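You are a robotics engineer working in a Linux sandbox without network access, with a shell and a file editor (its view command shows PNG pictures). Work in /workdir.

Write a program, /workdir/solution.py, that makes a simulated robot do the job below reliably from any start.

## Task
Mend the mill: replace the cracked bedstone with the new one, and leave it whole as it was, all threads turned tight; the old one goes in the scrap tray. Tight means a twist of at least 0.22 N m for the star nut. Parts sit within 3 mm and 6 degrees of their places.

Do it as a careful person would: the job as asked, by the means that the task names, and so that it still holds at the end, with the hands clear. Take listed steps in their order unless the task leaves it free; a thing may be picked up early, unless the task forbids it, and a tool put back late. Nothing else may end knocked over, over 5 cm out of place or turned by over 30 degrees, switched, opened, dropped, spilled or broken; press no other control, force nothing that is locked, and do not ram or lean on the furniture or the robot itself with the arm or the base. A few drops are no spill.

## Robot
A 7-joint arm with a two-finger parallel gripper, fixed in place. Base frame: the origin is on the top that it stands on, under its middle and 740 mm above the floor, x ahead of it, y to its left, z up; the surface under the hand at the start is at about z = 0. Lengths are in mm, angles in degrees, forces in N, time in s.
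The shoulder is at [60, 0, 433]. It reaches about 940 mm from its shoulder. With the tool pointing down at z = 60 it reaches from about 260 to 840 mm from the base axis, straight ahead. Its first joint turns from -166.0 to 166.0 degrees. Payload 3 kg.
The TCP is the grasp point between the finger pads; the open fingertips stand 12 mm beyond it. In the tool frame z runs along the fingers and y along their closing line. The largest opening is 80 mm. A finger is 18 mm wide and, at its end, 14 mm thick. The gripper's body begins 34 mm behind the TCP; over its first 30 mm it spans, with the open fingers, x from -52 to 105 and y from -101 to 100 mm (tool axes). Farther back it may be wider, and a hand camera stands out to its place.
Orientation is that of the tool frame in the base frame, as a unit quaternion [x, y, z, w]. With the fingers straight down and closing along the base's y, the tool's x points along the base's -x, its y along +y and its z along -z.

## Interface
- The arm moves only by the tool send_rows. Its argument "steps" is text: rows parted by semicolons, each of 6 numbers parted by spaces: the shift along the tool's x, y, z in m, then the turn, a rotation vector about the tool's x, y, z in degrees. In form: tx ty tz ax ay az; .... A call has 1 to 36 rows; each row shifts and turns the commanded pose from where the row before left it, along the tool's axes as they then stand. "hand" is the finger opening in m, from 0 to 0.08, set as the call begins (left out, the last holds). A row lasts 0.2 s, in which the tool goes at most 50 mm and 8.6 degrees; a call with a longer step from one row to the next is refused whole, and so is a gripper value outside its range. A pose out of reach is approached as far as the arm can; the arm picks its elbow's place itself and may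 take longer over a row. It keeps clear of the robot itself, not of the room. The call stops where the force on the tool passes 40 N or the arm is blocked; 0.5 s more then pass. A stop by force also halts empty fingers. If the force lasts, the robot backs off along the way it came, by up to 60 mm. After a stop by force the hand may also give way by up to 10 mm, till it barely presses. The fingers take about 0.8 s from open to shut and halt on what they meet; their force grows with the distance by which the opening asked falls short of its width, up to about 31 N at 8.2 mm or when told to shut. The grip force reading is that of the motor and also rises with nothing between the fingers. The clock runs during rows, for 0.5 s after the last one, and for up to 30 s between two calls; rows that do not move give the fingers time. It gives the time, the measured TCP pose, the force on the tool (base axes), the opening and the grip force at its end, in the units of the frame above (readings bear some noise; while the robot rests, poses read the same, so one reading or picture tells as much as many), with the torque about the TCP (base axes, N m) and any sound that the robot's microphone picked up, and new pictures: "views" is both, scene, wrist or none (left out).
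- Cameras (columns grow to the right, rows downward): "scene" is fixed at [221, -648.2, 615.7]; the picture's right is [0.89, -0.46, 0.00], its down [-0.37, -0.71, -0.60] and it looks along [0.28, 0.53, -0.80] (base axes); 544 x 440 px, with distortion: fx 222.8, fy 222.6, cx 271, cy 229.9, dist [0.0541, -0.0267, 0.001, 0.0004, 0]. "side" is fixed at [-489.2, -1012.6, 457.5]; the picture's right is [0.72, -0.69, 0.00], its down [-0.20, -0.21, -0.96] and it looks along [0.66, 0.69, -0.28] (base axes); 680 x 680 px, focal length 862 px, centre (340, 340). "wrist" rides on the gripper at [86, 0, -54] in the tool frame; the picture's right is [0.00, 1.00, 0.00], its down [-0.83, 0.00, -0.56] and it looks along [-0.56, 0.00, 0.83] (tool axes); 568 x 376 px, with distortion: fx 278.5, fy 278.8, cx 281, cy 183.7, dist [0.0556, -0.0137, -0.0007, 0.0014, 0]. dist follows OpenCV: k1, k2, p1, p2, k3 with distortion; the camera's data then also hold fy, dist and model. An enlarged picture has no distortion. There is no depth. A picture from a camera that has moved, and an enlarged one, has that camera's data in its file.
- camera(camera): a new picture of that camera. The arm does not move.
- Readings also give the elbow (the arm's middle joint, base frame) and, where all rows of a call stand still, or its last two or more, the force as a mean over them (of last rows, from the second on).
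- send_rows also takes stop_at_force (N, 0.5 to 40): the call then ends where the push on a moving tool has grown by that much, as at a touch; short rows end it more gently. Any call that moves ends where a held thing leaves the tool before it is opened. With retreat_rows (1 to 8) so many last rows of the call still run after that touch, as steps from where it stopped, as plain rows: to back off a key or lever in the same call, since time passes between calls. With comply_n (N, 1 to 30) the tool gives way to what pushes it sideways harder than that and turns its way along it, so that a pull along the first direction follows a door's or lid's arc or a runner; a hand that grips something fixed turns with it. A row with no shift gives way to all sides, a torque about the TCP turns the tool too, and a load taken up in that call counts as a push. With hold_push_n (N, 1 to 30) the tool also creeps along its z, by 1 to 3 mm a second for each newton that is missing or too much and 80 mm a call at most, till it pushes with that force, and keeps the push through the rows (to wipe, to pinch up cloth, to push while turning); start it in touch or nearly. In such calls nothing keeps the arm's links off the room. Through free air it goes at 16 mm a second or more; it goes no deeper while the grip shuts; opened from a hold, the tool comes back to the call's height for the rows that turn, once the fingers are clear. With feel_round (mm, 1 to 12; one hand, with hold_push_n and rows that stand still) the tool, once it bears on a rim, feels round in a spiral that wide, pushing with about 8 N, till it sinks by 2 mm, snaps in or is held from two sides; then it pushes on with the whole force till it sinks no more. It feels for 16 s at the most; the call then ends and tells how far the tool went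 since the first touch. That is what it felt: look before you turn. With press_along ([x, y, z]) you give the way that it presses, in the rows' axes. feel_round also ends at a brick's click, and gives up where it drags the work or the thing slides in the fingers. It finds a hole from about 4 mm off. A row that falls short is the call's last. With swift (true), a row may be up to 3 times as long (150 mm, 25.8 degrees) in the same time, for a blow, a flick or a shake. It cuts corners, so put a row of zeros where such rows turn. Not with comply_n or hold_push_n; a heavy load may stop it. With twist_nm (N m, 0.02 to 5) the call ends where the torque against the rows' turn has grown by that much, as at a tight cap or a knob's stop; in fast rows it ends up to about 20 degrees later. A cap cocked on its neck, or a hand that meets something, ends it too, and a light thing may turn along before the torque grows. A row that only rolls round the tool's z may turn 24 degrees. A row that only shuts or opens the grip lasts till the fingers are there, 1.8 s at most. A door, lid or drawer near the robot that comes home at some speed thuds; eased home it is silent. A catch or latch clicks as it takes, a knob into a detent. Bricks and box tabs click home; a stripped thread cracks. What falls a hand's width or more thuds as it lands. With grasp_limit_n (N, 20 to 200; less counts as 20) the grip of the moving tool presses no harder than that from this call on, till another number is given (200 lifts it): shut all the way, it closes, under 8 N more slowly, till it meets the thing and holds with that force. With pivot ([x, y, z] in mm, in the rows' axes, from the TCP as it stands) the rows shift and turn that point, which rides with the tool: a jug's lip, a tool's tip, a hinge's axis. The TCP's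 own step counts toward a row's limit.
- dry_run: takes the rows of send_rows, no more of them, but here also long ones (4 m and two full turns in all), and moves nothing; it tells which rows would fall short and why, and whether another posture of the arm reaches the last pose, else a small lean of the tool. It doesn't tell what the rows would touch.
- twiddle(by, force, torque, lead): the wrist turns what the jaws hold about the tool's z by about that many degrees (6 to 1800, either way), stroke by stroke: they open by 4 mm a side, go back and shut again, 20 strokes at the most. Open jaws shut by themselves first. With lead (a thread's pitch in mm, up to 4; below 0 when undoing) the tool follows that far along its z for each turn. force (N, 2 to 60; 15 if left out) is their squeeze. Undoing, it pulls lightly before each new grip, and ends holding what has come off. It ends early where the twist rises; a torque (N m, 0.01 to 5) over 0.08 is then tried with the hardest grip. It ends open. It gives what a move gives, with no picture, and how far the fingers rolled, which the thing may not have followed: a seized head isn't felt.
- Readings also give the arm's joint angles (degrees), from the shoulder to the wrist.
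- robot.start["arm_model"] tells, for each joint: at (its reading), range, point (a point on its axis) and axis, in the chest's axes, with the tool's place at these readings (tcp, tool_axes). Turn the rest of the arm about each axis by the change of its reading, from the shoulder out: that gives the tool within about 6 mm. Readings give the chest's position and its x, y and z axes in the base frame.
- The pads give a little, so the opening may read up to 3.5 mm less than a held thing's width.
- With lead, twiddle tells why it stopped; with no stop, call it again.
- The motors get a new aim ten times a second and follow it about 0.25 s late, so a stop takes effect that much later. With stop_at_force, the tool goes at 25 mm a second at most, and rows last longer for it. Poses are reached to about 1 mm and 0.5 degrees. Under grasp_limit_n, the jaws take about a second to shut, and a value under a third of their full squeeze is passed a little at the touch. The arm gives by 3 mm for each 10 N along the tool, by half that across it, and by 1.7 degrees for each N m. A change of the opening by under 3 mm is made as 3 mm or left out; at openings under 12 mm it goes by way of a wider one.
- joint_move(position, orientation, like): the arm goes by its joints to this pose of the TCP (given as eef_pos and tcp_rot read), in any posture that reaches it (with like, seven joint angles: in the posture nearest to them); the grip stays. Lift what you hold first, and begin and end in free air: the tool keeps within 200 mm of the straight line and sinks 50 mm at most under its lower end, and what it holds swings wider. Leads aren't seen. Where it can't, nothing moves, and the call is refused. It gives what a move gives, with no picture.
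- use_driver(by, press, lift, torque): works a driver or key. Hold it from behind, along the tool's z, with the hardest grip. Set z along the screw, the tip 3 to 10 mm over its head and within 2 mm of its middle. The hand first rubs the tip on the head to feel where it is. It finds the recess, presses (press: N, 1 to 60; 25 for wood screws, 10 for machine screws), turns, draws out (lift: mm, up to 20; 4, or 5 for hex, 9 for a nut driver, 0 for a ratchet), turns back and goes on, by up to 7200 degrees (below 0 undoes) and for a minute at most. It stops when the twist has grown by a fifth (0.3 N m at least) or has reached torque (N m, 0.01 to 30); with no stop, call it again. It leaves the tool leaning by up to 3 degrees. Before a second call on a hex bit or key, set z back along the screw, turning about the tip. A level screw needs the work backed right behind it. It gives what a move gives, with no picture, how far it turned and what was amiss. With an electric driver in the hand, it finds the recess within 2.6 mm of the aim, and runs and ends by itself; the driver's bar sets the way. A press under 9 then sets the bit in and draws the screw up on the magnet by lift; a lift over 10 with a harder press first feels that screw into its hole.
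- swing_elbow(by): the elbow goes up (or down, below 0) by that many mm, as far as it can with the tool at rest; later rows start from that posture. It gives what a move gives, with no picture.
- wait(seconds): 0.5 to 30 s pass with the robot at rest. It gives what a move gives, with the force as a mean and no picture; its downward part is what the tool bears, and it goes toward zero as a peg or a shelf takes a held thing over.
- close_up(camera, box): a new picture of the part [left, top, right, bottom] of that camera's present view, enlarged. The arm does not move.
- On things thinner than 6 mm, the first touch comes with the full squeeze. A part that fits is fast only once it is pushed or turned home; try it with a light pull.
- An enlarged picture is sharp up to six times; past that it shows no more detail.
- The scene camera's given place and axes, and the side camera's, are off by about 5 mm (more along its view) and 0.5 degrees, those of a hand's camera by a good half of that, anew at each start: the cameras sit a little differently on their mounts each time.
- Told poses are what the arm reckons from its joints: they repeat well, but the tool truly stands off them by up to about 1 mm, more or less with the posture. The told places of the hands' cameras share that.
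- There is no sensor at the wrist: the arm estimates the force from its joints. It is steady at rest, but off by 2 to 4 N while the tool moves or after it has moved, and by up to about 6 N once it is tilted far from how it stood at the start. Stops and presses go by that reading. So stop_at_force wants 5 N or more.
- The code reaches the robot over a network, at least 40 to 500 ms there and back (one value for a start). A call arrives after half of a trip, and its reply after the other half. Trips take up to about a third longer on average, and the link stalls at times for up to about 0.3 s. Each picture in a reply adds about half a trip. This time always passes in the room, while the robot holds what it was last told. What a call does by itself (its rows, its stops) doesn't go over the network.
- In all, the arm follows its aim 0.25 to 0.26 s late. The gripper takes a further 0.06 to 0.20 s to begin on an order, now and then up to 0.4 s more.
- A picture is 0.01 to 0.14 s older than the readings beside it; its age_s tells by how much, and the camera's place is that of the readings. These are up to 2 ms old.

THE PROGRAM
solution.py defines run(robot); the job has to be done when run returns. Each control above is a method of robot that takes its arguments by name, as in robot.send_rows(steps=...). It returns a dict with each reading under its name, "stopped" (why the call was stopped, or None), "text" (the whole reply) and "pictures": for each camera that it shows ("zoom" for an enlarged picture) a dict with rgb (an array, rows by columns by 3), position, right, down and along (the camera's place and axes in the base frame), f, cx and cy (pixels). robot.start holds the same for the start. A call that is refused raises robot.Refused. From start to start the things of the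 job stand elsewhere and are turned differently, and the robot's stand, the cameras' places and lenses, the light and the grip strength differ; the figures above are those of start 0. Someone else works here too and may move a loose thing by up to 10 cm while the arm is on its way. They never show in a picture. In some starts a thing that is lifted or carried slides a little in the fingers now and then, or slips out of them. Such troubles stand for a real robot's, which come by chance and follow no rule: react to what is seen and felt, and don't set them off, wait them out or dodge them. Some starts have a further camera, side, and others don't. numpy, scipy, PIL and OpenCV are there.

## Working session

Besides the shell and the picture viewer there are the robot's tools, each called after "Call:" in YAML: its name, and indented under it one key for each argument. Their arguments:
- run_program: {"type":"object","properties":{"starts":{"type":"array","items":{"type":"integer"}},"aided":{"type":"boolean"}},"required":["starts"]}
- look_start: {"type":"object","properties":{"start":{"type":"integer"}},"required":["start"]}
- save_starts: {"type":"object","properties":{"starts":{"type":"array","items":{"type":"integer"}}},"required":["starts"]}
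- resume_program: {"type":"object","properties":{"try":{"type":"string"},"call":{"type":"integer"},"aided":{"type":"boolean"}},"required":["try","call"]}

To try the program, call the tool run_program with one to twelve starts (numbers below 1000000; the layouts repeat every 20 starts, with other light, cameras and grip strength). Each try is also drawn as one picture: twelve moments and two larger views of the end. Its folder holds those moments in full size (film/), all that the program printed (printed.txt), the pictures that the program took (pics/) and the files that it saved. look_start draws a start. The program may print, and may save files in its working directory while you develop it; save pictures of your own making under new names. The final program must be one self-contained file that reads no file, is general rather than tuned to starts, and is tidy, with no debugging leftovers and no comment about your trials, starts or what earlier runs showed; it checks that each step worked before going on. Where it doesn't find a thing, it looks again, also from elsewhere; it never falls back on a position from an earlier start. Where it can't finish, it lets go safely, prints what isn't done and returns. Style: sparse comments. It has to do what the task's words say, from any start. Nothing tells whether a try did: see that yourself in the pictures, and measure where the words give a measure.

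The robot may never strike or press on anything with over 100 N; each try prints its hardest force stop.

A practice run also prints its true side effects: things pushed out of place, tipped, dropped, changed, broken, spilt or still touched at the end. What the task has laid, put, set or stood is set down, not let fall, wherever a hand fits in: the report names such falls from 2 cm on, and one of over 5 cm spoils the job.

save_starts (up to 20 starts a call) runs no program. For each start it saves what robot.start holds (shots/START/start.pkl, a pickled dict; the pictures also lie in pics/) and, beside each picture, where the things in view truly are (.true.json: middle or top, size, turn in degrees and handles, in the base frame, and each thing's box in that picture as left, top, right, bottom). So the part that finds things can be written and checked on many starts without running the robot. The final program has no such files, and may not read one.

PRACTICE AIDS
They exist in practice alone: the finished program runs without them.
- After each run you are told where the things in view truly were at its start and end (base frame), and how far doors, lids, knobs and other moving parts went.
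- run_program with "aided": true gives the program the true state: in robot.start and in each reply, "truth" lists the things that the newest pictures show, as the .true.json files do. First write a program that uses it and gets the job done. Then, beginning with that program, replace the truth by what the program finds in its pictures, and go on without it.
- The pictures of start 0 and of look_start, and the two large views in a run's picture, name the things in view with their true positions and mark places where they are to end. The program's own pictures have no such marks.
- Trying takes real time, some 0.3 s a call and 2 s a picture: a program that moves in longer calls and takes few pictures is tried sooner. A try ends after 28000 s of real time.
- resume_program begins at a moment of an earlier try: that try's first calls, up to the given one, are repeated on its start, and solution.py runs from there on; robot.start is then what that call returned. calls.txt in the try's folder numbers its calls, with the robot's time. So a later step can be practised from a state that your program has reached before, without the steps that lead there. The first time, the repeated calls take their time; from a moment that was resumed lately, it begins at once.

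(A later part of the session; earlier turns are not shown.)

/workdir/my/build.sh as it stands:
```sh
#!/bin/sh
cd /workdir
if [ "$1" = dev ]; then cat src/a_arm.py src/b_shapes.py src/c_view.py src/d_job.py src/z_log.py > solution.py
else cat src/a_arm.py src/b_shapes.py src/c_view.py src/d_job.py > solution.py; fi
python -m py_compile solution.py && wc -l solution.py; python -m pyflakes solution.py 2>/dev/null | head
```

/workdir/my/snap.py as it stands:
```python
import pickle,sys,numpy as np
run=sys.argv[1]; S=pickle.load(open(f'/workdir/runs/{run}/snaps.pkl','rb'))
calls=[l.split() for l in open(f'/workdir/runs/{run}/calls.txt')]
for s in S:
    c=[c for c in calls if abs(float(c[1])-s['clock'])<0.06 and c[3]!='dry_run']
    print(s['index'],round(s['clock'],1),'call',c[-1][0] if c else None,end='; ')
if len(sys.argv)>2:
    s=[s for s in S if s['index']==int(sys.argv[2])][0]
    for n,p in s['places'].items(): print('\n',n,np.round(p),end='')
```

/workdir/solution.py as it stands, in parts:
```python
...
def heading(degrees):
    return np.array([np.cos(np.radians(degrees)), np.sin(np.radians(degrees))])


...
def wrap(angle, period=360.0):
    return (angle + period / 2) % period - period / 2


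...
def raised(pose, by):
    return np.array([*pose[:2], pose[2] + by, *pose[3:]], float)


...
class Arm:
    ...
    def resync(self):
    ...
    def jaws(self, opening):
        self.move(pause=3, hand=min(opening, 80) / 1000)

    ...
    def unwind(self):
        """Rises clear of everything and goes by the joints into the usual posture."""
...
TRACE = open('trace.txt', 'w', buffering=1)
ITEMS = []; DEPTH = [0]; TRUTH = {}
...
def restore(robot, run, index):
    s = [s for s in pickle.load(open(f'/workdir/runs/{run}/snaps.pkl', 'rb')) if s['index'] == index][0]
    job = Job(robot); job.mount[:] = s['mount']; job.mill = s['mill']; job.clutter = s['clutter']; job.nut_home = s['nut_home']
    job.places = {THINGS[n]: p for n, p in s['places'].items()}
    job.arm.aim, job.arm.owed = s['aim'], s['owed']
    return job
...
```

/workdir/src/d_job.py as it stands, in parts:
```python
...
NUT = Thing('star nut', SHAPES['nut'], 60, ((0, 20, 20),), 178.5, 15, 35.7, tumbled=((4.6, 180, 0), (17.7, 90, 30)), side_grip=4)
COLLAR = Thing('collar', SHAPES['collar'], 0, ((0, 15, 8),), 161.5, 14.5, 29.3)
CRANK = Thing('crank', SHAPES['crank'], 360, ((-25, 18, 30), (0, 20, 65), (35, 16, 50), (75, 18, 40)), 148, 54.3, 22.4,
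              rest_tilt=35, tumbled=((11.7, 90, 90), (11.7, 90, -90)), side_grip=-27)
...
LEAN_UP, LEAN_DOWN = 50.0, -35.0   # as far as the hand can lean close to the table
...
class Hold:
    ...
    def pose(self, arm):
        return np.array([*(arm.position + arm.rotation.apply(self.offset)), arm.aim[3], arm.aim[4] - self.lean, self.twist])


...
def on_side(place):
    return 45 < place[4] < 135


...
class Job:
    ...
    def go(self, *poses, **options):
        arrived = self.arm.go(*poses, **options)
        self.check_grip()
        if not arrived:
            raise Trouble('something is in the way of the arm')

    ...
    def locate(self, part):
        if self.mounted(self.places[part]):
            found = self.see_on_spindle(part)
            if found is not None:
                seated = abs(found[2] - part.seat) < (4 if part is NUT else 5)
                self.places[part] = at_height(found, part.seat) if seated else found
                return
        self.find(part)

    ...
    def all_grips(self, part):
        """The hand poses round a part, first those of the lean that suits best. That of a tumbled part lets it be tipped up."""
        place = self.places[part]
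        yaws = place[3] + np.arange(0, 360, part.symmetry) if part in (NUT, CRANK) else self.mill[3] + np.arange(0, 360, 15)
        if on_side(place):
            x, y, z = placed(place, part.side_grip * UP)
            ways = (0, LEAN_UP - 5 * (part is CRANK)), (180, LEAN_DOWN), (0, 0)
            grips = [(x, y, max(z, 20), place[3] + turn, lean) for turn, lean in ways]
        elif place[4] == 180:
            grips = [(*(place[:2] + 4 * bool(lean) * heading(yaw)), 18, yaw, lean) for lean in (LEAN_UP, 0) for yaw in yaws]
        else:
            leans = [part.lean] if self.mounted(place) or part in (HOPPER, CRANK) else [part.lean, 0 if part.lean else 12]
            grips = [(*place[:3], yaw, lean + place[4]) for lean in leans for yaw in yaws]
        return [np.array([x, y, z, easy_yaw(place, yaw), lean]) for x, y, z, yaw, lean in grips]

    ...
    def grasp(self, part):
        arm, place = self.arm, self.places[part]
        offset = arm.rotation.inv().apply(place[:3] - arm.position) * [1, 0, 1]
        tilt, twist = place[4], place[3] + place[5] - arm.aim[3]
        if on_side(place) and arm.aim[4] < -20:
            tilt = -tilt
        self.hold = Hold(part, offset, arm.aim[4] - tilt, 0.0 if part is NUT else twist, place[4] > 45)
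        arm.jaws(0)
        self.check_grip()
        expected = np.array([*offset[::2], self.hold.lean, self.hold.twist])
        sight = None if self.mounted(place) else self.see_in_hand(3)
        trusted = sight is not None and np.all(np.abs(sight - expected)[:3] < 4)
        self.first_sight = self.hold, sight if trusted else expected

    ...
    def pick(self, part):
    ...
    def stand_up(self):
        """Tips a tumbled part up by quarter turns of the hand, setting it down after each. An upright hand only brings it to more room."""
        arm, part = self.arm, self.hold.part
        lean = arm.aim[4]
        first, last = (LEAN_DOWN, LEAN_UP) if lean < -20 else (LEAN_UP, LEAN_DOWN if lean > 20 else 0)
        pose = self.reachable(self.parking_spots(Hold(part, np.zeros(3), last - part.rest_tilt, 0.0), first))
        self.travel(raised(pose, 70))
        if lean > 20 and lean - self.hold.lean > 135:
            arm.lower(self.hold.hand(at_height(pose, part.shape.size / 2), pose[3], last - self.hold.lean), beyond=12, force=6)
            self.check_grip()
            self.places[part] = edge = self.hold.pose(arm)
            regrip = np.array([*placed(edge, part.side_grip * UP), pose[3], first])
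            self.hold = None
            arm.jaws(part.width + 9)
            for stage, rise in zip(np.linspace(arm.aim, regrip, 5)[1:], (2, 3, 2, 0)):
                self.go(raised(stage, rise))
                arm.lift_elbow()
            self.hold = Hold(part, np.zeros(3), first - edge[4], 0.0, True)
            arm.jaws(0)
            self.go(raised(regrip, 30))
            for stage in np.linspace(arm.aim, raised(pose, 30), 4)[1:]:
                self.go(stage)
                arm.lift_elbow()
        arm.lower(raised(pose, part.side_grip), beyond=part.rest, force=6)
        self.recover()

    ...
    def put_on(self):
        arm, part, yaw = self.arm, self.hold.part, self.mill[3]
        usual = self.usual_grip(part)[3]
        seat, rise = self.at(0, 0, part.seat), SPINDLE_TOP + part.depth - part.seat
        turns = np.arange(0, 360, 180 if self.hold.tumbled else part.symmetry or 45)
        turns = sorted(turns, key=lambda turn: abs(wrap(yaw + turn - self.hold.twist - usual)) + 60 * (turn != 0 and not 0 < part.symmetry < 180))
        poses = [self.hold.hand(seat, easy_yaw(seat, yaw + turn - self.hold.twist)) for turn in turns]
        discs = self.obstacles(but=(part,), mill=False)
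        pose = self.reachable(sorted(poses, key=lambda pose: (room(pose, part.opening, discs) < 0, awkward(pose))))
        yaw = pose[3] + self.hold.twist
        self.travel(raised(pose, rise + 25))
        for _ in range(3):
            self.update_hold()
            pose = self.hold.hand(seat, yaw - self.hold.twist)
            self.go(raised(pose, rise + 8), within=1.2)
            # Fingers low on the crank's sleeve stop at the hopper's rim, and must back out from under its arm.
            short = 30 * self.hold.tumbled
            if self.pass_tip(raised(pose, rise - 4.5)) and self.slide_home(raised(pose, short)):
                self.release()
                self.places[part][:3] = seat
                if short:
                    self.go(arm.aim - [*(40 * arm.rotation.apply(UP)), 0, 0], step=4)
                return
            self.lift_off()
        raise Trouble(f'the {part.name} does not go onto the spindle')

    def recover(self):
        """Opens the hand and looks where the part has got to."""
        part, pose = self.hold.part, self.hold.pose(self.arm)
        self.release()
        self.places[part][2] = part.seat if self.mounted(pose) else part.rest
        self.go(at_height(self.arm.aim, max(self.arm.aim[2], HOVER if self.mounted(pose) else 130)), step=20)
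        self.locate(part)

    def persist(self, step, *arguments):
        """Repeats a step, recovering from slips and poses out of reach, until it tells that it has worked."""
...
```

```bash
cd /workdir; grep -n "^[<>]\|^  [<>] \(stand_up\|put_on\|pick\)\|<!\|stopped" runs/033_start139/trace.txt | cut -c1-190 | head -90; tail -50 runs/033_start139/trace.txt | cut -c1-200
```

```text
1:> pick runner stone
26:< pick None 
27:> stand_up
33:  436s step,stop_at_force [410.9,-70.8,31.3,-89.9,-35.0] e [-0.7,1.5,0.0] F [1.8,0.3,2.1] Tz 0.0 gap 55.5 sw 42 stopped in row 8: the force on the tool changed by as much a
45:  458s step,stop_at_force [410.9,-91.2,20.4,-89.9,-35.0] e [-0.9,1.9,0.0] F [3.2,1.1,1.3] Tz -0.11 gap 55.2 sw 41 stopped in row 7: the force on the tool changed by as much a
64:< stand_up None 
65:> refit runner stone
66:  > pick runner stone
94:  < pick None 
95:  > stand_up
101:    504s step,stop_at_force [410.9,-70.8,31.3,-89.9,-35.0] e [-0.2,1.4,0.0] F [1.4,-0.7,3.0] Tz 0.28 gap 54.9 sw 41 stopped in row 8: the force on the tool changed by as much a
113:    527s step,stop_at_force [410.9,-91.2,22.6,-89.9,-35.0] e [-0.2,1.3,0.0] F [1.1,-0.5,-0.8] Tz 0.05 gap 55.2 sw 39 stopped in row 4: the force on the tool changed by as much a
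132:  < stand_up None 
133:< refit False 
134:> refit runner stone
135:  > pick runner stone
164:  < pick None 
165:  > put_on
184:      580s step,stop_at_force [450.4,159.5,93.3,-89.5,45.0] e [0.3,0.1,0.0] F [1.0,-1.3,2.7] Tz 0.03 gap 55.5 sw 28 stopped in row 7: the force on the tool changed by as much a
187:  < put_on None 
197:< refit True 
198:> pick hopper
226:< pick None 
232:> recover
247:< recover None 
248:> refit hopper
249:  > pick hopper
278:  < pick None 
279:  > stand_up
285:    669s step,stop_at_force [561.0,-120.9,87.3,-89.9,-35.0] e [0.6,0.7,0.0] F [2.5,-1.3,-0.4] Tz 0.08 gap 53.4 sw 35 stopped in row 6: the force on the tool changed by as much a
302:  < stand_up None 
303:< refit False 
304:> refit hopper
305:  > pick hopper
333:  < pick None 
334:  > put_on
354:      720s step,stop_at_force [449.8,158.9,136.4,0.1,0.0] e [0.4,-0.2,0.0] F [-0.1,1.0,2.4] Tz 0.14 gap 53.1 sw 7 stopped in row 8: the force on the tool changed by as much a
357:  < put_on None 
367:< refit True 
368:> pick crank
397:< pick None 
400:753s stop_at_force [560.0,-60.0,62.1,-45.0,0.0] e [-0.1,-0.6,0.0] F [0.3,-0.6,2.4] Tz 0.08 gap 22.5 sw 18 stopped in row 1: the force on the tool changed by as much a
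402:756s step,stop_at_force [560.0,-60.0,62.1,-45.0,0.0] e [0.3,-0.6,0.0] F [0.7,0.0,1.1] Tz 0.0 gap 22.8 sw 18 stopped in row 4: the force on the tool changed by as much a
404:> recover
421:< recover None 
422:> refit crank
423:  > pick crank
452:  < pick None 
453:  > put_on
472:      816s step,stop_at_force [448.7,146.8,149.1,82.4,-49.3] e [0.5,1.7,0.0] F [-1.9,3.3,4.5] Tz -0.04 gap 23.4 sw 14 stopped in row 9: the force on the tool changed by as much a
476:  < put_on None 
486:< refit False 
487:> refit crank
488:  > pick crank
512:  < pick None 
513:  > put_on
532:      856s step,stop_at_force [451.3,158.9,146.7,1.7,-0.3] e [-0.9,0.3,0.0] F [1.2,-0.8,1.3] Tz 0.16 gap 22.8 sw 8 stopped in row 4: the force on the tool changed by as much a
533:      862s roll,pause,hold_push_n,press_along,feel_round [450.4,158.4,146.7,2.5,-0.3] e [0.0,0.0,0.0] F [-0.6,-0.2,0.8] Tz 0.21 gap 22.8 sw 8 stopped in row 3: it sank and bears again, o
534:      864s step,stop_at_force [450.4,158.4,146.7,2.5,-0.3] e [0.0,0.0,0.0] F [0.4,-1.0,1.5] Tz 0.16 gap 22.8 sw 8 stopped in row 5: the force on the tool changed by as much a
536:      870s step,stop_at_force [450.4,158.9,146.7,2.5,-0.3] e [-0.1,-0.4,0.0] F [2.2,1.9,-0.7] Tz -0.06 gap 22.8 sw 8 stopped in row 4: the force on the tool changed by as much a
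537:      874s roll,pause,hold_push_n,press_along,feel_round [450.4,159.1,146.5,2.9,-0.2] e [0.0,0.0,0.0] F [1.2,-0.1,-0.1] Tz -0.15 gap 22.8 sw 8 stopped in row 3: it sank and bears again, 
538:      876s step,stop_at_force [450.4,159.1,146.5,2.9,-0.2] e [0.0,-0.1,0.0] F [2.0,0.1,0.4] Tz -0.16 gap 22.8 sw 8 stopped in row 5: the force on the tool changed by as much a
540:      882s step,stop_at_force [450.5,159.0,146.5,2.7,-0.1] e [0.0,0.0,0.0] F [1.4,0.9,1.3] Tz -0.08 gap 22.8 sw 8 stopped in row 5: the force on the tool changed by as much a
560:      896s step,stop_at_force [451.3,158.9,146.6,-0.2,-0.3] e [-0.7,0.2,0.0] F [-0.8,-0.9,-0.4] Tz 0.14 gap 22.8 sw 8 stopped in row 4: the force on the tool changed by as much a
561:      902s roll,pause,hold_push_n,press_along,feel_round [449.9,158.1,146.7,-0.3,-0.8] e [0.0,0.0,0.0] F [-0.1,0.0,2.1] Tz 0.08 gap 22.8 sw 8 stopped in row 3: it sank and bears again, o
562:      903s step,stop_at_force [449.9,158.1,146.7,-0.3,-0.8] e [0.0,0.0,0.0] F [0.6,0.0,1.6] Tz 0.06 gap 22.8 sw 8 stopped in row 5: the force on the tool changed by as much a
564:      909s step,stop_at_force [450.1,158.9,146.7,-0.3,-0.6] e [-0.3,-0.2,0.0] F [2.4,-0.5,0.8] Tz -0.07 gap 22.8 sw 8 stopped in row 4: the force on the tool changed by as much a
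566:      928s step,stop_at_force [449.6,158.6,146.8,2.2,-1.0] e [0.0,0.0,0.0] F [1.0,-0.9,0.1] Tz -0.24 gap 22.8 sw 7 stopped in row 5: the force on the tool changed by as much a
568:      933s step,stop_at_force [450.0,159.0,146.8,1.8,-1.1] e [0.0,-0.1,0.0] F [-0.5,-0.9,3.0] Tz -0.11 gap 22.8 sw 7 stopped in row 5: the force on the tool changed by as much a
588:      947s step,stop_at_force [451.3,158.9,146.5,-0.3,-0.7] e [-0.9,-0.5,0.0] F [-0.4,1.2,2.1] Tz 0.13 gap 22.8 sw 8 stopped in row 5: the force on the tool changed by as much a
589:      953s roll,pause,hold_push_n,press_along,feel_round [450.1,158.2,146.5,0.8,-0.8] e [0.0,0.0,0.0] F [1.2,2.2,1.7] Tz 0.02 gap 22.8 sw 8 stopped in row 3: it sank and bears again, or 
590:      955s step,stop_at_force [450.1,158.2,146.5,0.8,-0.8] e [-0.1,-0.1,0.0] F [1.5,2.0,2.0] Tz 0.04 gap 22.8 sw 8 stopped in row 5: the force on the tool changed by as much a
592:      960s step,stop_at_force [450.4,158.7,146.5,0.7,-0.7] e [-0.2,-0.3,0.0] F [1.5,3.5,0.2] Tz -0.05 gap 22.8 sw 7 stopped in row 5: the force on the tool changed by as much a
594:      979s step,stop_at_force [449.7,158.7,147.0,3.1,-1.0] e [0.2,-0.2,0.0] F [1.5,1.4,3.6] Tz 0.03 gap 22.8 sw 7 stopped in row 5: the force on the tool changed by as much a
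596:      984s step,stop_at_force [450.0,158.9,146.8,2.8,-0.9] e [-0.2,-0.1,0.0] F [0.7,0.6,1.2] Tz 0.1 gap 22.8 sw 7 stopped in row 5: the force on the tool changed by as much a
602:  <! put_on Trouble('the crank does not go onto the spindle')
603:<! refit Trouble('the crank does not go onto the spindle')
624:<run_path>.Trouble: the crank does not go onto the spindle
      > see_in_hand 15
        937s views [450.0,159.0,253.0,1.8,-1.1] e [-0.2,0.2,0.0] F [-0.3,0.9,-2.4] Tz -0.08 gap 22.8 sw 1 
        PIC 35
        FIT crank [448.9,159.7,258.5,1.8,-0.4,0.5] support 0.78 ERR [-0.1,1.2,0.7] yaw 0.3 true tilt 0
      < see_in_hand [0.8,-5.5,-0.7,0.5] 
    < update_hold None Hold([0.8,0.0,-5.5],-0.7,0.5)
    939s move [451.3,158.9,233.5,-0.3,-0.7] e [-0.4,0.0,-0.0] F [-0.7,0.1,-0.5] Tz 0.05 gap 22.8 sw 1 
    > pass_tip [451.3,158.9,221.0,-0.3,-0.7]
      940s stop_at_force [451.3,158.9,227.0,-0.3,-0.7] e [-0.5,-0.6,0.1] F [-0.6,-0.7,-0.1] Tz 0.09 gap 22.8 sw 1 
      941s step,stop_at_force [451.3,158.9,221.0,-0.3,-0.7] e [0.3,-0.1,0.3] F [-0.7,-0.1,0.7] Tz 0.17 gap 22.8 sw 2 
    < pass_tip True 
    > slide_home [451.3,158.9,142.5,-0.3,-0.7]
      945s stop_at_force [451.3,158.9,148.5,-0.3,-0.7] e [-0.6,-0.3,-0.4] F [-2.7,2.7,-1.1] Tz 0.1 gap 22.8 sw 8 
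      947s step,stop_at_force [451.3,158.9,146.5,-0.3,-0.7] e [-0.9,-0.5,0.0] F [-0.4,1.2,2.1] Tz 0.13 gap 22.8 sw 8 stopped in row 5: the force on the tool changed by as much a
      953s roll,pause,hold_push_n,press_along,feel_round [450.1,158.2,146.5,0.8,-0.8] e [0.0,0.0,0.0] F [1.2,2.2,1.7] Tz 0.02 gap 22.8 sw 8 stopped in row 3: it sank and bears again, or is held from t
      955s step,stop_at_force [450.1,158.2,146.5,0.8,-0.8] e [-0.1,-0.1,0.0] F [1.5,2.0,2.0] Tz 0.04 gap 22.8 sw 8 stopped in row 5: the force on the tool changed by as much a
      958s roll,pause,hold_push_n,press_along [450.1,158.2,146.5,0.8,-0.8] e [0.3,0.5,0.0] F [1.4,2.9,9.0] Tz -0.09 gap 22.8 sw 8 
      960s step,stop_at_force [450.4,158.7,146.5,0.7,-0.7] e [-0.2,-0.3,0.0] F [1.5,3.5,0.2] Tz -0.05 gap 22.8 sw 7 stopped in row 5: the force on the tool changed by as much a
      977s roll,pause,hold_push_n,press_along,feel_round [450.4,158.7,146.5,0.7,-0.7] e [-0.7,0.0,0.4] F [19.2,1.6,3.9] Tz 0.07 gap 22.8 sw 7 
      979s step,stop_at_force [449.7,158.7,147.0,3.1,-1.0] e [0.2,-0.2,0.0] F [1.5,1.4,3.6] Tz 0.03 gap 22.8 sw 7 stopped in row 5: the force on the tool changed by as much a
      982s roll,pause,hold_push_n,press_along [449.7,158.7,147.0,3.1,-1.0] e [0.3,0.2,-0.2] F [-2.6,0.1,11.8] Tz -0.1 gap 22.8 sw 7 
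      984s step,stop_at_force [450.0,158.9,146.8,2.8,-0.9] e [-0.2,-0.1,0.0] F [0.7,0.6,1.2] Tz 0.1 gap 22.8 sw 7 stopped in row 5: the force on the tool changed by as much a
    < slide_home False 
    > lift_off
      985s stop_at_force [450.0,158.9,158.8,2.8,-0.9] e [-0.4,-0.2,0.3] F [0.5,1.6,-2.7] Tz -0.01 gap 22.8 sw 6 
      988s step [450.0,158.9,253.0,2.8,-0.9] e [-0.8,-0.6,0.5] F [-0.7,-1.2,-2.4] Tz 0.01 gap 22.8 sw 1 
    < lift_off None 
  <! put_on Trouble('the crank does not go onto the spindle')
<! refit Trouble('the crank does not go onto the spindle')
Traceback (most recent call last):
  File "solution.py", line 1392, in run
    job.persist(job.refit, part)
    ~~~~~~~~~~~^^^^^^^^^^^^^^^^^
  File "solution.py", line 1358, in persist
    return _persist(self, step, *a)
  File "solution.py", line 1127, in persist
    if step(*arguments):
       ~~~~^^^^^^^^^^^^
  File "solution.py", line 1293, in g
    try: r = f(self, *a, **k)
             ~^^^^^^^^^^^^^^^
  File "solution.py", line 1234, in refit
    self.put_on()
    ~~~~~~~~~~~^^
  File "solution.py", line 1293, in g
    try: r = f(self, *a, **k)
             ~^^^^^^^^^^^^^^^
  File "solution.py", line 1113, in put_on
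    raise Trouble(f'the {part.name} does not go onto the spindle')
<run_path>.Trouble: the crank does not go onto the spindle
```

View /workdir/runs/033_start139/film.png

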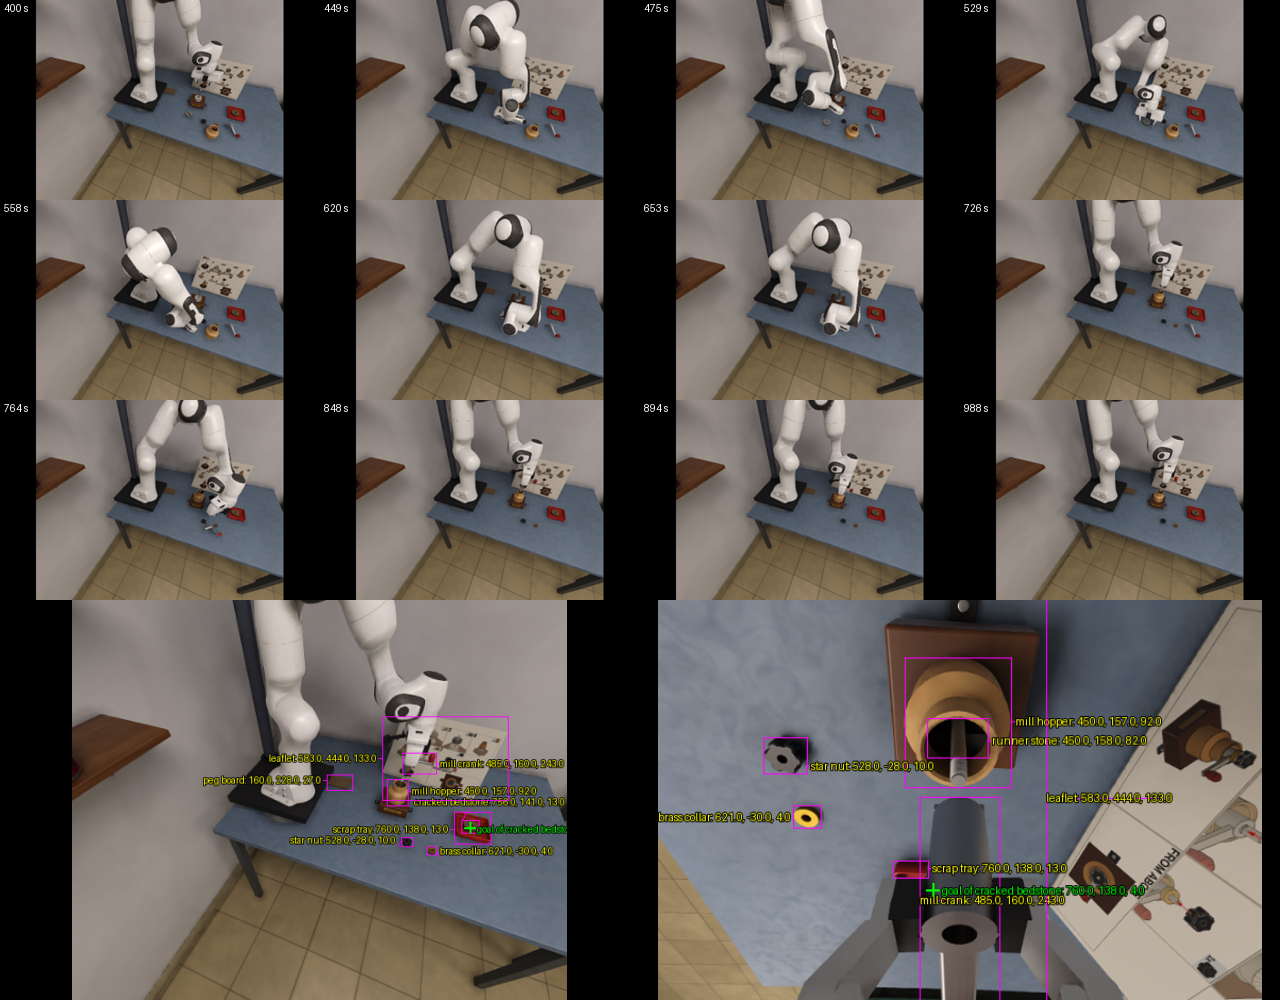

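```bash
cd /workdir; sed -n 453,532p runs/033_start139/trace.txt | cut -c1-190
```

```text
  > put_on
    > reachable ([450.4,149.5,121.2,90.1,-45.0],[450.3,168.2,121.2,-89.9,-45.0])
    < reachable [450.4,149.5,121.2,90.1,-45.0] 
    805s step [450.4,149.5,258.0,90.1,-45.0] e [-0.8,0.4,0.5] F [2.2,-1.2,0.5] Tz 0.1 gap 23.7 sw 2 
    806s move [450.4,149.5,229.2,90.1,-45.0] e [-0.9,0.1,0.7] F [-0.1,-0.6,1.3] Tz 0.05 gap 23.7 sw 5 
    > update_hold
      > see_in_hand 15
        807s views [450.4,149.5,229.2,90.1,-45.0] e [-1.2,0.4,1.1] F [0.1,-0.7,1.2] Tz 0.07 gap 23.7 sw 5 
        PIC 30
        FIT crank [448.5,164.1,256.8,90.1,4.3,-82.2] support 0.54 ERR [-0.9,8.0,-0.5] yaw 6.9 true tilt 1
      < see_in_hand [-28.8,-8.7,-49.3,-82.2] 
    < update_hold None Hold([-28.8,0.0,-8.7],-49.3,-82.2)
    808s move [448.7,146.8,211.5,82.4,-49.3] e [0.4,0.0,0.7] F [-0.4,2.1,0.3] Tz -0.09 gap 23.7 sw 7 
    > pass_tip [448.7,146.8,199.0,82.4,-49.3]
      810s stop_at_force [448.7,146.8,205.0,82.4,-49.3] e [-0.5,0.1,1.5] F [0.0,1.9,1.1] Tz -0.15 gap 23.7 sw 7 
      811s step,stop_at_force [448.7,146.8,199.0,82.4,-49.3] e [-0.5,0.2,1.0] F [0.0,2.2,1.3] Tz 0.0 gap 23.7 sw 9 
    < pass_tip True 
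    > slide_home [448.7,146.8,150.5,82.4,-49.3]
      814s stop_at_force [448.7,146.8,156.5,82.4,-49.3] e [0.4,1.6,1.1] F [0.2,3.4,3.3] Tz -0.13 gap 23.4 sw 14 
      816s step,stop_at_force [448.7,146.8,149.1,82.4,-49.3] e [0.5,1.7,0.0] F [-1.9,3.3,4.5] Tz -0.04 gap 23.4 sw 14 stopped in row 9: the force on the tool changed by as much a
    < slide_home True 
    819s pause,hand [448.7,146.8,149.1,82.4,-49.3] e [0.4,1.6,0.2] F [-1.0,0.6,3.2] Tz -0.04 gap 46.5 sw 14 
    822s step [444.7,116.6,175.1,82.4,-49.3] e [-0.4,-0.1,0.3] F [0.7,0.5,-0.4] Tz -0.25 gap 46.5 sw 12 
  < put_on None 
  823s step [444.7,116.6,225.0,82.4,-49.3] e [-0.7,0.2,-0.2] F [1.2,-0.4,-0.1] Tz -0.14 gap 46.5 sw 5 
  > locate crank
    > see_on_spindle crank
      826s step [450.4,158.9,225.0,0.1,0.0] e [-0.3,0.3,0.2] F [-0.4,1.1,2.2] Tz 0.02 gap 46.5 sw 2 
      827s views [450.4,158.9,225.0,0.1,0.0] e [-0.3,0.1,-0.1] F [0.0,1.2,2.2] Tz 0.01 gap 46.5 sw 2 
      PIC 31
      FIT crank [450.6,159.1,151.8,41.0,0.0,0.0] support 0.66 ERR [0.5,1.4,-1.2] yaw 1.0 true tilt 1
    < see_on_spindle [450.4,158.9,151.8,41.0,0.0,0.0] 
  < locate None [450.4,158.9,148.0,41.0,0.0,0.0]
< refit False 
> refit crank
  > pick crank
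    > locate crank
      > see_on_spindle crank
        830s step [450.4,158.9,225.0,0.1,0.0] e [-0.3,0.2,-0.1] F [-0.1,1.3,2.1] Tz 0.02 gap 46.5 sw 2 
        830s views [450.4,158.9,225.0,0.1,0.0] e [-0.3,0.1,-0.1] F [-0.1,1.4,2.0] Tz 0.02 gap 46.5 sw 2 
        PIC 32
        FIT crank [450.6,159.1,151.8,41.0,0.0,0.0] support 0.66 ERR [0.5,1.4,-1.2] yaw 1.0 true tilt 1
      < see_on_spindle [450.4,158.9,151.8,41.0,0.0,0.0] 
    < locate None [450.4,158.9,148.0,41.0,0.0,0.0]
    > approach crank
      > reachable ([450.4,158.9,148.0,41.0,0.0])
      < reachable [450.4,158.9,148.0,41.0,0.0] 
      833s step,hand [450.4,158.9,225.0,41.0,0.0] e [-0.4,0.2,0.0] F [0.2,1.1,2.0] Tz 0.05 gap 46.5 sw 2 
      834s move [450.4,158.9,178.0,41.0,0.0] e [0.4,0.2,0.2] F [-0.2,1.1,3.9] Tz 0.0 gap 46.5 sw 7 
      836s stop_at_force [450.4,158.9,154.0,41.0,0.0] e [-0.2,0.2,0.8] F [1.1,2.3,1.5] Tz -0.02 gap 46.5 sw 8 
      837s step,stop_at_force [450.4,158.9,148.0,41.0,0.0] e [0.2,0.0,-0.5] F [1.0,1.9,1.4] Tz 0.14 gap 46.5 sw 8 
    < approach True 
    > grasp crank
      839s pause,hand [450.4,158.9,148.0,41.0,0.0] e [0.2,-0.1,-0.4] F [1.1,2.0,1.6] Tz 0.13 gap 22.8 sw 8 
    < grasp None Hold([0.2,0.0,-0.5],0.0,-0.0)
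    > lift_off
      840s stop_at_force [450.4,158.9,160.0,41.0,0.0] e [0.1,-0.2,-0.2] F [0.7,2.8,-2.2] Tz 0.12 gap 22.8 sw 8 
      842s step [450.4,158.9,253.0,41.0,0.0] e [-1.0,-0.2,0.0] F [2.3,1.3,-1.5] Tz -0.21 gap 22.8 sw 1 
    < lift_off None 
  < pick None 
  > put_on
    > reachable ([450.6,158.9,147.5,0.1,0.0])
    < reachable [450.6,158.9,147.5,0.1,0.0] 
    845s step [450.6,158.9,258.0,0.1,0.0] e [-0.9,0.4,0.2] F [0.7,-0.1,-2.6] Tz -0.12 gap 22.8 sw 2 
    846s move [450.6,158.9,255.5,0.1,0.0] e [-0.9,0.3,0.0] F [0.7,-0.1,-1.1] Tz -0.02 gap 22.8 sw 2 
    > update_hold
      > see_in_hand 15
        847s views [450.6,158.9,255.5,0.1,0.0] e [-0.8,0.3,0.1] F [0.7,0.0,-1.1] Tz -0.02 gap 22.8 sw 2 
        PIC 33
        FIT crank [448.9,159.7,260.8,0.1,0.3,-1.6] support 0.68 ERR [-0.2,-0.3,0.6] yaw -1.5 true tilt 1
      < see_in_hand [0.9,-5.2,-0.3,-1.6] 
    < update_hold None Hold([0.9,0.0,-5.2],-0.3,-1.6)
    848s move [451.3,158.9,233.8,1.7,-0.3] e [-0.4,-0.2,0.6] F [-0.7,0.8,0.3] Tz 0.12 gap 22.8 sw 0 
    > pass_tip [451.3,158.9,221.3,1.7,-0.3]
      849s stop_at_force [451.3,158.9,227.3,1.7,-0.3] e [-0.4,-0.5,0.0] F [-0.6,0.7,0.9] Tz -0.01 gap 22.8 sw 1 
      851s step,stop_at_force [451.3,158.9,221.3,1.7,-0.3] e [-0.8,0.2,0.5] F [-0.5,0.3,1.6] Tz -0.01 gap 22.8 sw 2 
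    < pass_tip True 
    > slide_home [451.3,158.9,142.8,1.7,-0.3]
      855s stop_at_force [451.3,158.9,148.8,1.7,-0.3] e [-0.7,0.3,0.1] F [-1.7,-0.8,0.9] Tz 0.14 gap 22.8 sw 8 
      856s step,stop_at_force [451.3,158.9,146.7,1.7,-0.3] e [-0.9,0.3,0.0] F [1.2,-0.8,1.3] Tz 0.16 gap 22.8 sw 8 stopped in row 4: the force on the tool changed by as much a
```

```bash
cd /workdir; python - <<'E'
s=open('src/d_job.py').read()
s=s.replace("""                seated = abs(found[2] - part.seat) < (4 if part is NUT else 5)
""","""                riding = part is CRANK and abs(wrap(found[3] - self.mill[3], 180)) > 8
                seated = abs(found[2] - part.seat) < (4 if part is NUT else 5) and not riding
""")
s=s.replace("""            # Fingers low on the crank's sleeve stop at the hopper's rim, and must back out from under its arm.
            short = 30 * self.hold.tumbled
""","""            # Fingers low on the crank's sleeve stop at the hopper's rim; sideways ones must back out from under its arm.
            sideways = self.hold.tumbled
            short = 30 if sideways else max(part.seat - 1 - pose[2], 0) * (part is CRANK)
""")
s=s.replace("""                if short:
                    self.go(arm.aim""","""                if sideways:
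                    self.go(arm.aim""")
open('src/d_job.py','w').write(s)
E
cat > my/exp2.py <<'E'

def flip(job, part):
    h, t, _ = part.tumbled[0]
    job.places[part][[2, 4]] = h, t
    job.confirm = lambda *a: True
    job.pick(part); del job.confirm
    try: job.stand_up()
    except OutOfReach:
        job.shunned.append(job.chosen); job.arm.unwind()
def run(robot):
    job = restore(robot, '033_start139', 10); arm = job.arm
    try:
        for part in (CRANK, COLLAR, NUT):
            if part is NUT: flip(job, part)
            print(part.name, job.places[part].round(1), TRUTH.get(part.name))
            job.persist(job.refit, part)
    except Exception: traceback.print_exc(file=TRACE); print('FAILED')
    finally:
        pickle.dump(ITEMS, open('log.pkl', 'wb'))
E
my/build.sh dev; cat my/exp2.py >> solution.py; python my/snap.py 033_start139; grep -n " 78[0-9]\.\| 77[0-9]\." runs/033_start139/calls.txt
```

```text
1371 solution.py
8 466.0 call 255; 9 630.5 call 343; 10 767.9 call 421; 422:422 774.1 s close_up
423:423 780.0 s dry_run
424:424 782.3 s send_rows
425:425 783.7 s send_rows
426:426 784.8 s send_rows
427:427 787.8 s send_rows
428:428 788.8 s send_rows
```

Call:
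resume_program:
  try: "033_start139"
  call: 421
  aided: true

```text
start 139: the program ran to its end; ended at 944 s after 109 calls; force stops 0; side effects: none; picture: runs/034_start139/film.png
truly, at the start (base frame, mm): new bedstone middle [584.0, 113.0, 9.0], turned -90.0 degrees; runner stone middle [450.0, 158.0, 81.0], turned 0.0 degrees; mill hopper middle [450.0, 158.0, 92.0], turned 0.0 degrees; mill crank middle [487.0, 158.0, 132.0], turned 0.0 degrees; brass collar middle [450.0, 158.0, 150.0], turned 0.0 degrees; star nut middle [450.0, 158.0, 164.0], turned 0.0 degrees; scrap tray top [760.0, 138.0, 4.0], turned 0.0 degrees
truly, at the end (base frame, mm): new bedstone middle [450.0, 158.0, 64.0], turned -180.0 degrees; runner stone middle [450.0, 158.0, 82.0], turned 0.0 degrees; mill hopper middle [451.0, 158.0, 92.0], turned 176.0 degrees; mill crank middle [487.0, 158.0, 131.0], turned 0.0 degrees; brass collar middle [450.0, 159.0, 151.0], turned 2.0 degrees; star nut middle [612.0, -93.0, 10.0], turned 165.0 degrees; cracked bedstone middle [756.0, 141.0, 13.0], turned -45.0 degrees; scrap tray top [760.0, 138.0, 4.0], turned 0.0 degrees; scrap tray middle [760.0, 138.0, 13.0], turned 0.0 degrees
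crank [585.  -59.4  11.7  42.6  90.  -90. ] None
collar [621.3 -29.2  14.5 -44.9   0.    0. ] None
FAILED
```

```bash
cd /workdir; tail -62 runs/034_start139/trace.txt | cut -c1-200
```

```text
  < locate None [450.4,158.9,161.5,0.1,0.0,0.0]
< refit True 
> pick star nut
  > approach star nut
    > reachable ([535.5,-29.5,18.0,16.1,50.0],[534.5,-33.4,18.0,-43.9,50.0],[530.7,-34.5,18.0,-103.9,50.0],[531.7,-30.7,18.0,16.1,0.0],[531.7,-30.7,18.0,-43.9,0.0],[531.7,-30.7,18.0,76.1,0.0],[531.7,-
    < reachable [535.5,-29.5,18.0,16.1,50.0] 
    903s step,hand [535.5,-29.5,225.0,16.1,50.0] e [0.4,0.3,0.9] F [1.3,-1.5,1.6] Tz -0.05 gap 60.0 sw 26 
    905s hand [535.5,-29.5,108.0,16.1,50.0] e [0.6,0.2,0.7] F [1.2,-2.5,2.0] Tz -0.01 gap 60.0 sw 19 
    908s stop_at_force [535.5,-29.5,53.0,16.1,50.0] e [0.2,0.2,0.6] F [-0.3,-1.3,3.9] Tz 0.04 gap 60.0 sw 20 
    909s views [535.5,-29.5,53.0,16.1,50.0] e [0.3,0.2,0.8] F [-0.3,-1.2,3.9] Tz 0.05 gap 60.0 sw 20 
    PIC 11
    910s move [535.5,-29.5,48.0,16.1,50.0] e [0.5,0.0,1.0] F [-0.5,-1.5,3.2] Tz -0.01 gap 60.0 sw 20 
    912s stop_at_force [535.5,-29.5,24.0,16.1,50.0] e [1.2,0.0,0.8] F [0.0,-0.4,3.4] Tz 0.25 gap 60.0 sw 20 
    914s step,stop_at_force [535.5,-29.5,18.0,16.1,50.0] e [0.1,-0.2,0.6] F [0.3,-0.2,4.5] Tz 0.14 gap 60.0 sw 20 
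  < approach True 
  > grasp star nut
    915s pause,hand [535.5,-29.5,18.0,16.1,50.0] e [0.2,-0.1,0.6] F [0.2,-0.2,4.8] Tz 0.15 gap 35.1 sw 20 
    > see_in_hand 3
      916s views [535.5,-29.5,18.0,16.1,50.0] e [0.2,-0.1,0.6] F [0.3,-0.1,4.8] Tz 0.15 gap 35.1 sw 20 
      PIC 12
      FIT nut [527.0,-31.7,2.8,16.1,178.4,2.3] support 0.67 ERR [-0.1,1.3,-2.2] yaw 2.4 true tilt 0
    < see_in_hand [-6.3,17.0,-128.4,2.3] 
  < grasp None Hold([-8.1,0.0,12.1],-130.0,0.0)
  > lift_off
    918s stop_at_force [535.5,-29.5,30.0,16.1,50.0] e [-0.2,-0.2,0.5] F [0.8,-1.8,1.4] Tz -0.03 gap 35.1 sw 20 
    919s step [535.5,-29.5,78.0,16.1,50.0] e [0.1,-0.1,0.3] F [-0.5,-2.9,-0.6] Tz -0.14 gap 35.1 sw 20 
  < lift_off None 
< pick None 
> stand_up
  > reachable .
  < reachable [650.8,-60.7,15.0,45.1,-35.0] 
  924s step [650.8,-60.7,225.0,45.1,-35.0] e [0.7,1.7,1.7] F [0.3,0.3,-2.0] Tz -0.22 gap 35.1 sw 3 
  926s move [650.8,-60.7,85.0,45.1,-35.0] e [0.2,0.8,0.8] F [0.9,1.1,-0.8] Tz -0.13 gap 35.1 sw 2 
  929s stop_at_force [641.3,-70.3,30.9,45.1,-35.0] e [0.3,-0.1,1.4] F [1.3,0.6,0.6] Tz -0.07 gap 35.1 sw 2 
  931s step,stop_at_force [641.3,-70.3,30.1,45.1,-35.0] e [0.7,0.0,0.0] F [1.3,-0.2,1.5] Tz -0.03 gap 35.1 sw 2 stopped in row 4: the force on the tool changed by as much a
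  932s pause,hand [641.3,-70.3,30.1,45.1,-35.0] e [0.7,0.0,0.0] F [1.5,0.0,1.1] Tz -0.02 gap 45.0 sw 2 
  934s move [644.5,-67.2,30.7,45.1,-13.8] e [-0.1,0.5,-0.3] F [1.9,1.2,0.8] Tz -0.23 gap 45.0 sw 15 
  935s move [647.8,-64.1,30.3,45.1,7.5] e [-0.2,1.1,-0.1] F [0.1,-0.2,0.5] Tz 0.06 gap 45.0 sw 31 
  938s move [651.1,-60.9,27.9,45.1,28.8] e [-0.1,0.7,-0.5] F [0.4,-1.6,-0.3] Tz 0.11 gap 45.0 sw 18 
  940s move [654.3,-57.8,24.5,45.1,50.0] e [0.1,0.4,0.3] F [-0.7,-3.6,0.7] Tz -0.01 gap 45.0 sw 24 
  943s pause,hand [654.3,-57.8,24.5,45.1,50.0] e [0.3,0.7,0.0] F [-1.5,-3.2,1.3] Tz 0.1 gap 0.0 sw 18 
  944s move [654.3,-57.8,54.5,45.1,50.0] e [-0.1,0.7,-0.2] F [-0.5,-1.0,1.2] Tz 0.28 gap 0.0 sw 18 
<! stand_up Slipped('the star nut slips out of the fingers')
Traceback (most recent call last):
  File "solution.py", line 1385, in run
    if part is NUT: flip(job, part)
                    ~~~~^^^^^^^^^^^
  File "solution.py", line 1378, in flip
    try: job.stand_up()
         ~~~~~~~~~~~~^^
  File "solution.py", line 1295, in g
    try: r = f(self, *a, **k)
             ~^^^^^^^^^^^^^^^
  File "solution.py", line 1029, in stand_up
    self.go(raised(regrip, 30))
    ~~~~~~~^^^^^^^^^^^^^^^^^^^^
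  File "solution.py", line 679, in go
    self.check_grip()
    ~~~~~~~~~~~~~~~^^
  File "solution.py", line 685, in check_grip
    raise Slipped(f'the {self.hold.part.name} slips out of the fingers')
<run_path>.Slipped: the star nut slips out of the fingers
```

```bash
cd /workdir; python - <<'E'
s=open('src/d_job.py').read()
s=s.replace("""            grips = [(*(place[:2] + 4 * bool(lean) * heading(yaw)), 18, yaw, lean) for lean in (LEAN_UP, 0) for yaw in yaws]
""","""            # Taken across the tips of its lobes, the nut comes to stand on two of them.
            yaws += 30 * (part is NUT)
            grips = [(*(place[:2] + 4 * bool(lean) * heading(yaw)), 18, yaw, lean) for lean in (LEAN_UP, 0) for yaw in yaws]
""")
s=s.replace("""        tilt, twist = place[4], place[3] + place[5] - arm.aim[3]
        if on_side(place) and arm.aim[4] < -20:
            tilt = -tilt
        self.hold = Hold(part, offset, arm.aim[4] - tilt, 0.0 if part is NUT else twist, place[4] > 45)
""","""        tumbled = place[4] > 45
        tilt = -place[4] if on_side(place) and arm.aim[4] < -20 else place[4]
        twist = place[5] + (place[3] - arm.aim[3]) * (-1 if place[4] == 180 else 1)
        self.hold = Hold(part, offset, arm.aim[4] - tilt, 30.0 * tumbled if part is NUT else twist, tumbled)
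""")
s=s.replace("arm.jaws(part.width + 9)","arm.jaws(arm.gap + 12)")
open('src/d_job.py','w').write(s)
s=open('my/exp2.py').read()
s=s.replace("job = restore(robot, '033_start139', 10); arm = job.arm","job = restore(robot, '034_start139', 11); arm = job.arm; arm.resync(); job.places[COLLAR] = raised(job.mill, COLLAR.seat); job.places[NUT][[0,1,3]] = 528.5, -27.5, 21")
s=s.replace("(CRANK, COLLAR, NUT)","(NUT,)").replace("    except OutOfReach:","    except Slipped: job.recover()\n    except OutOfReach:")
open('my/exp3.py','w').write(s)
E
my/build.sh dev; cat my/exp3.py >> solution.py; grep -n " 89[0-9]\.\| 90[0-9]\." runs/034_start139/calls.txt;  grep -B8 "^> pick star nut" runs/034_start139/trace.txt | cut -c1-100
```

```text
1373 solution.py
497:497 891.1 s send_rows
498:498 892.3 s send_rows
499:499 894.4 s send_rows
500:500 896.1 s send_rows
501:501 897.5 s send_rows
502:502 898.6 s send_rows
503:503 899.6 s send_rows
504:504 900.1 s dry_run
505:505 902.6 s send_rows
506:506 903.9 s swing_elbow
507:507 905.2 s send_rows
508:508 908.2 s send_rows
509:509 909.1 s send_rows
    > see_on_spindle collar
      899s step [450.4,158.9,225.0,0.1,0.0] e [-0.2,0.2,0.2] F [-0.2,0.0,1.3] Tz 0.17 gap 53.1 sw 3 
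      900s views [450.4,158.9,225.0,0.1,0.0] e [-0.1,0.2,0.3] F [0.0,0.0,1.2] Tz 0.17 gap 53.1 sw 3 
      PIC 10
      FIT collar [449.9,159.2,160.6,0.1,0.0,0.0] support 0.69 ERR [-0.1,0.2,-0.9] yaw -1.9 true tilt
    < see_on_spindle [450.4,158.9,160.6,0.1,0.0,0.0] 
  < locate None [450.4,158.9,161.5,0.1,0.0,0.0]
< refit True 
> pick star nut
```

Call:
resume_program:
  try: "034_start139"
  call: 503
  aided: true

```text
start 139: the program ran to its end; ended at 1082 s after 106 calls; force stops 0; side effects: none; picture: runs/035_start139/film.png
truly, at the start (base frame, mm): new bedstone middle [584.0, 113.0, 9.0], turned -90.0 degrees; runner stone middle [450.0, 158.0, 81.0], turned 0.0 degrees; mill hopper middle [450.0, 158.0, 92.0], turned 0.0 degrees; mill crank middle [487.0, 158.0, 132.0], turned 0.0 degrees; brass collar middle [450.0, 158.0, 150.0], turned 0.0 degrees; star nut middle [450.0, 158.0, 164.0], turned 0.0 degrees; scrap tray top [760.0, 138.0, 4.0], turned 0.0 degrees
truly, at the end (base frame, mm): runner stone middle [450.0, 158.0, 82.0], turned 0.0 degrees; mill hopper middle [451.0, 158.0, 92.0], turned 176.0 degrees; mill crank middle [487.0, 158.0, 131.0], turned 0.0 degrees; brass collar middle [450.0, 159.0, 151.0], turned 2.0 degrees; star nut middle [450.0, 158.0, 173.0], turned 60.0 degrees; cracked bedstone middle [756.0, 141.0, 13.0], turned -45.0 degrees; scrap tray top [760.0, 138.0, 4.0], turned 0.0 degrees; leaflet middle [583.0, 444.0, 133.0], turned -8.0 degrees; peg board middle [160.0, 228.0, 27.0], turned 0.0 degrees; scrap tray middle [760.0, 138.0, 13.0], turned 0.0 degrees
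star nut [651.  -58.7   4.6  13.6 180.    0. ] {'name': 'star nut', 'centre': [651.0, -60.0, 10.0], 'size': [40.0, 36.0, 20.0], 'yaw': -164.0, 'tilt': 180, 'foot_top_z': [0.0, 20.0]}
```

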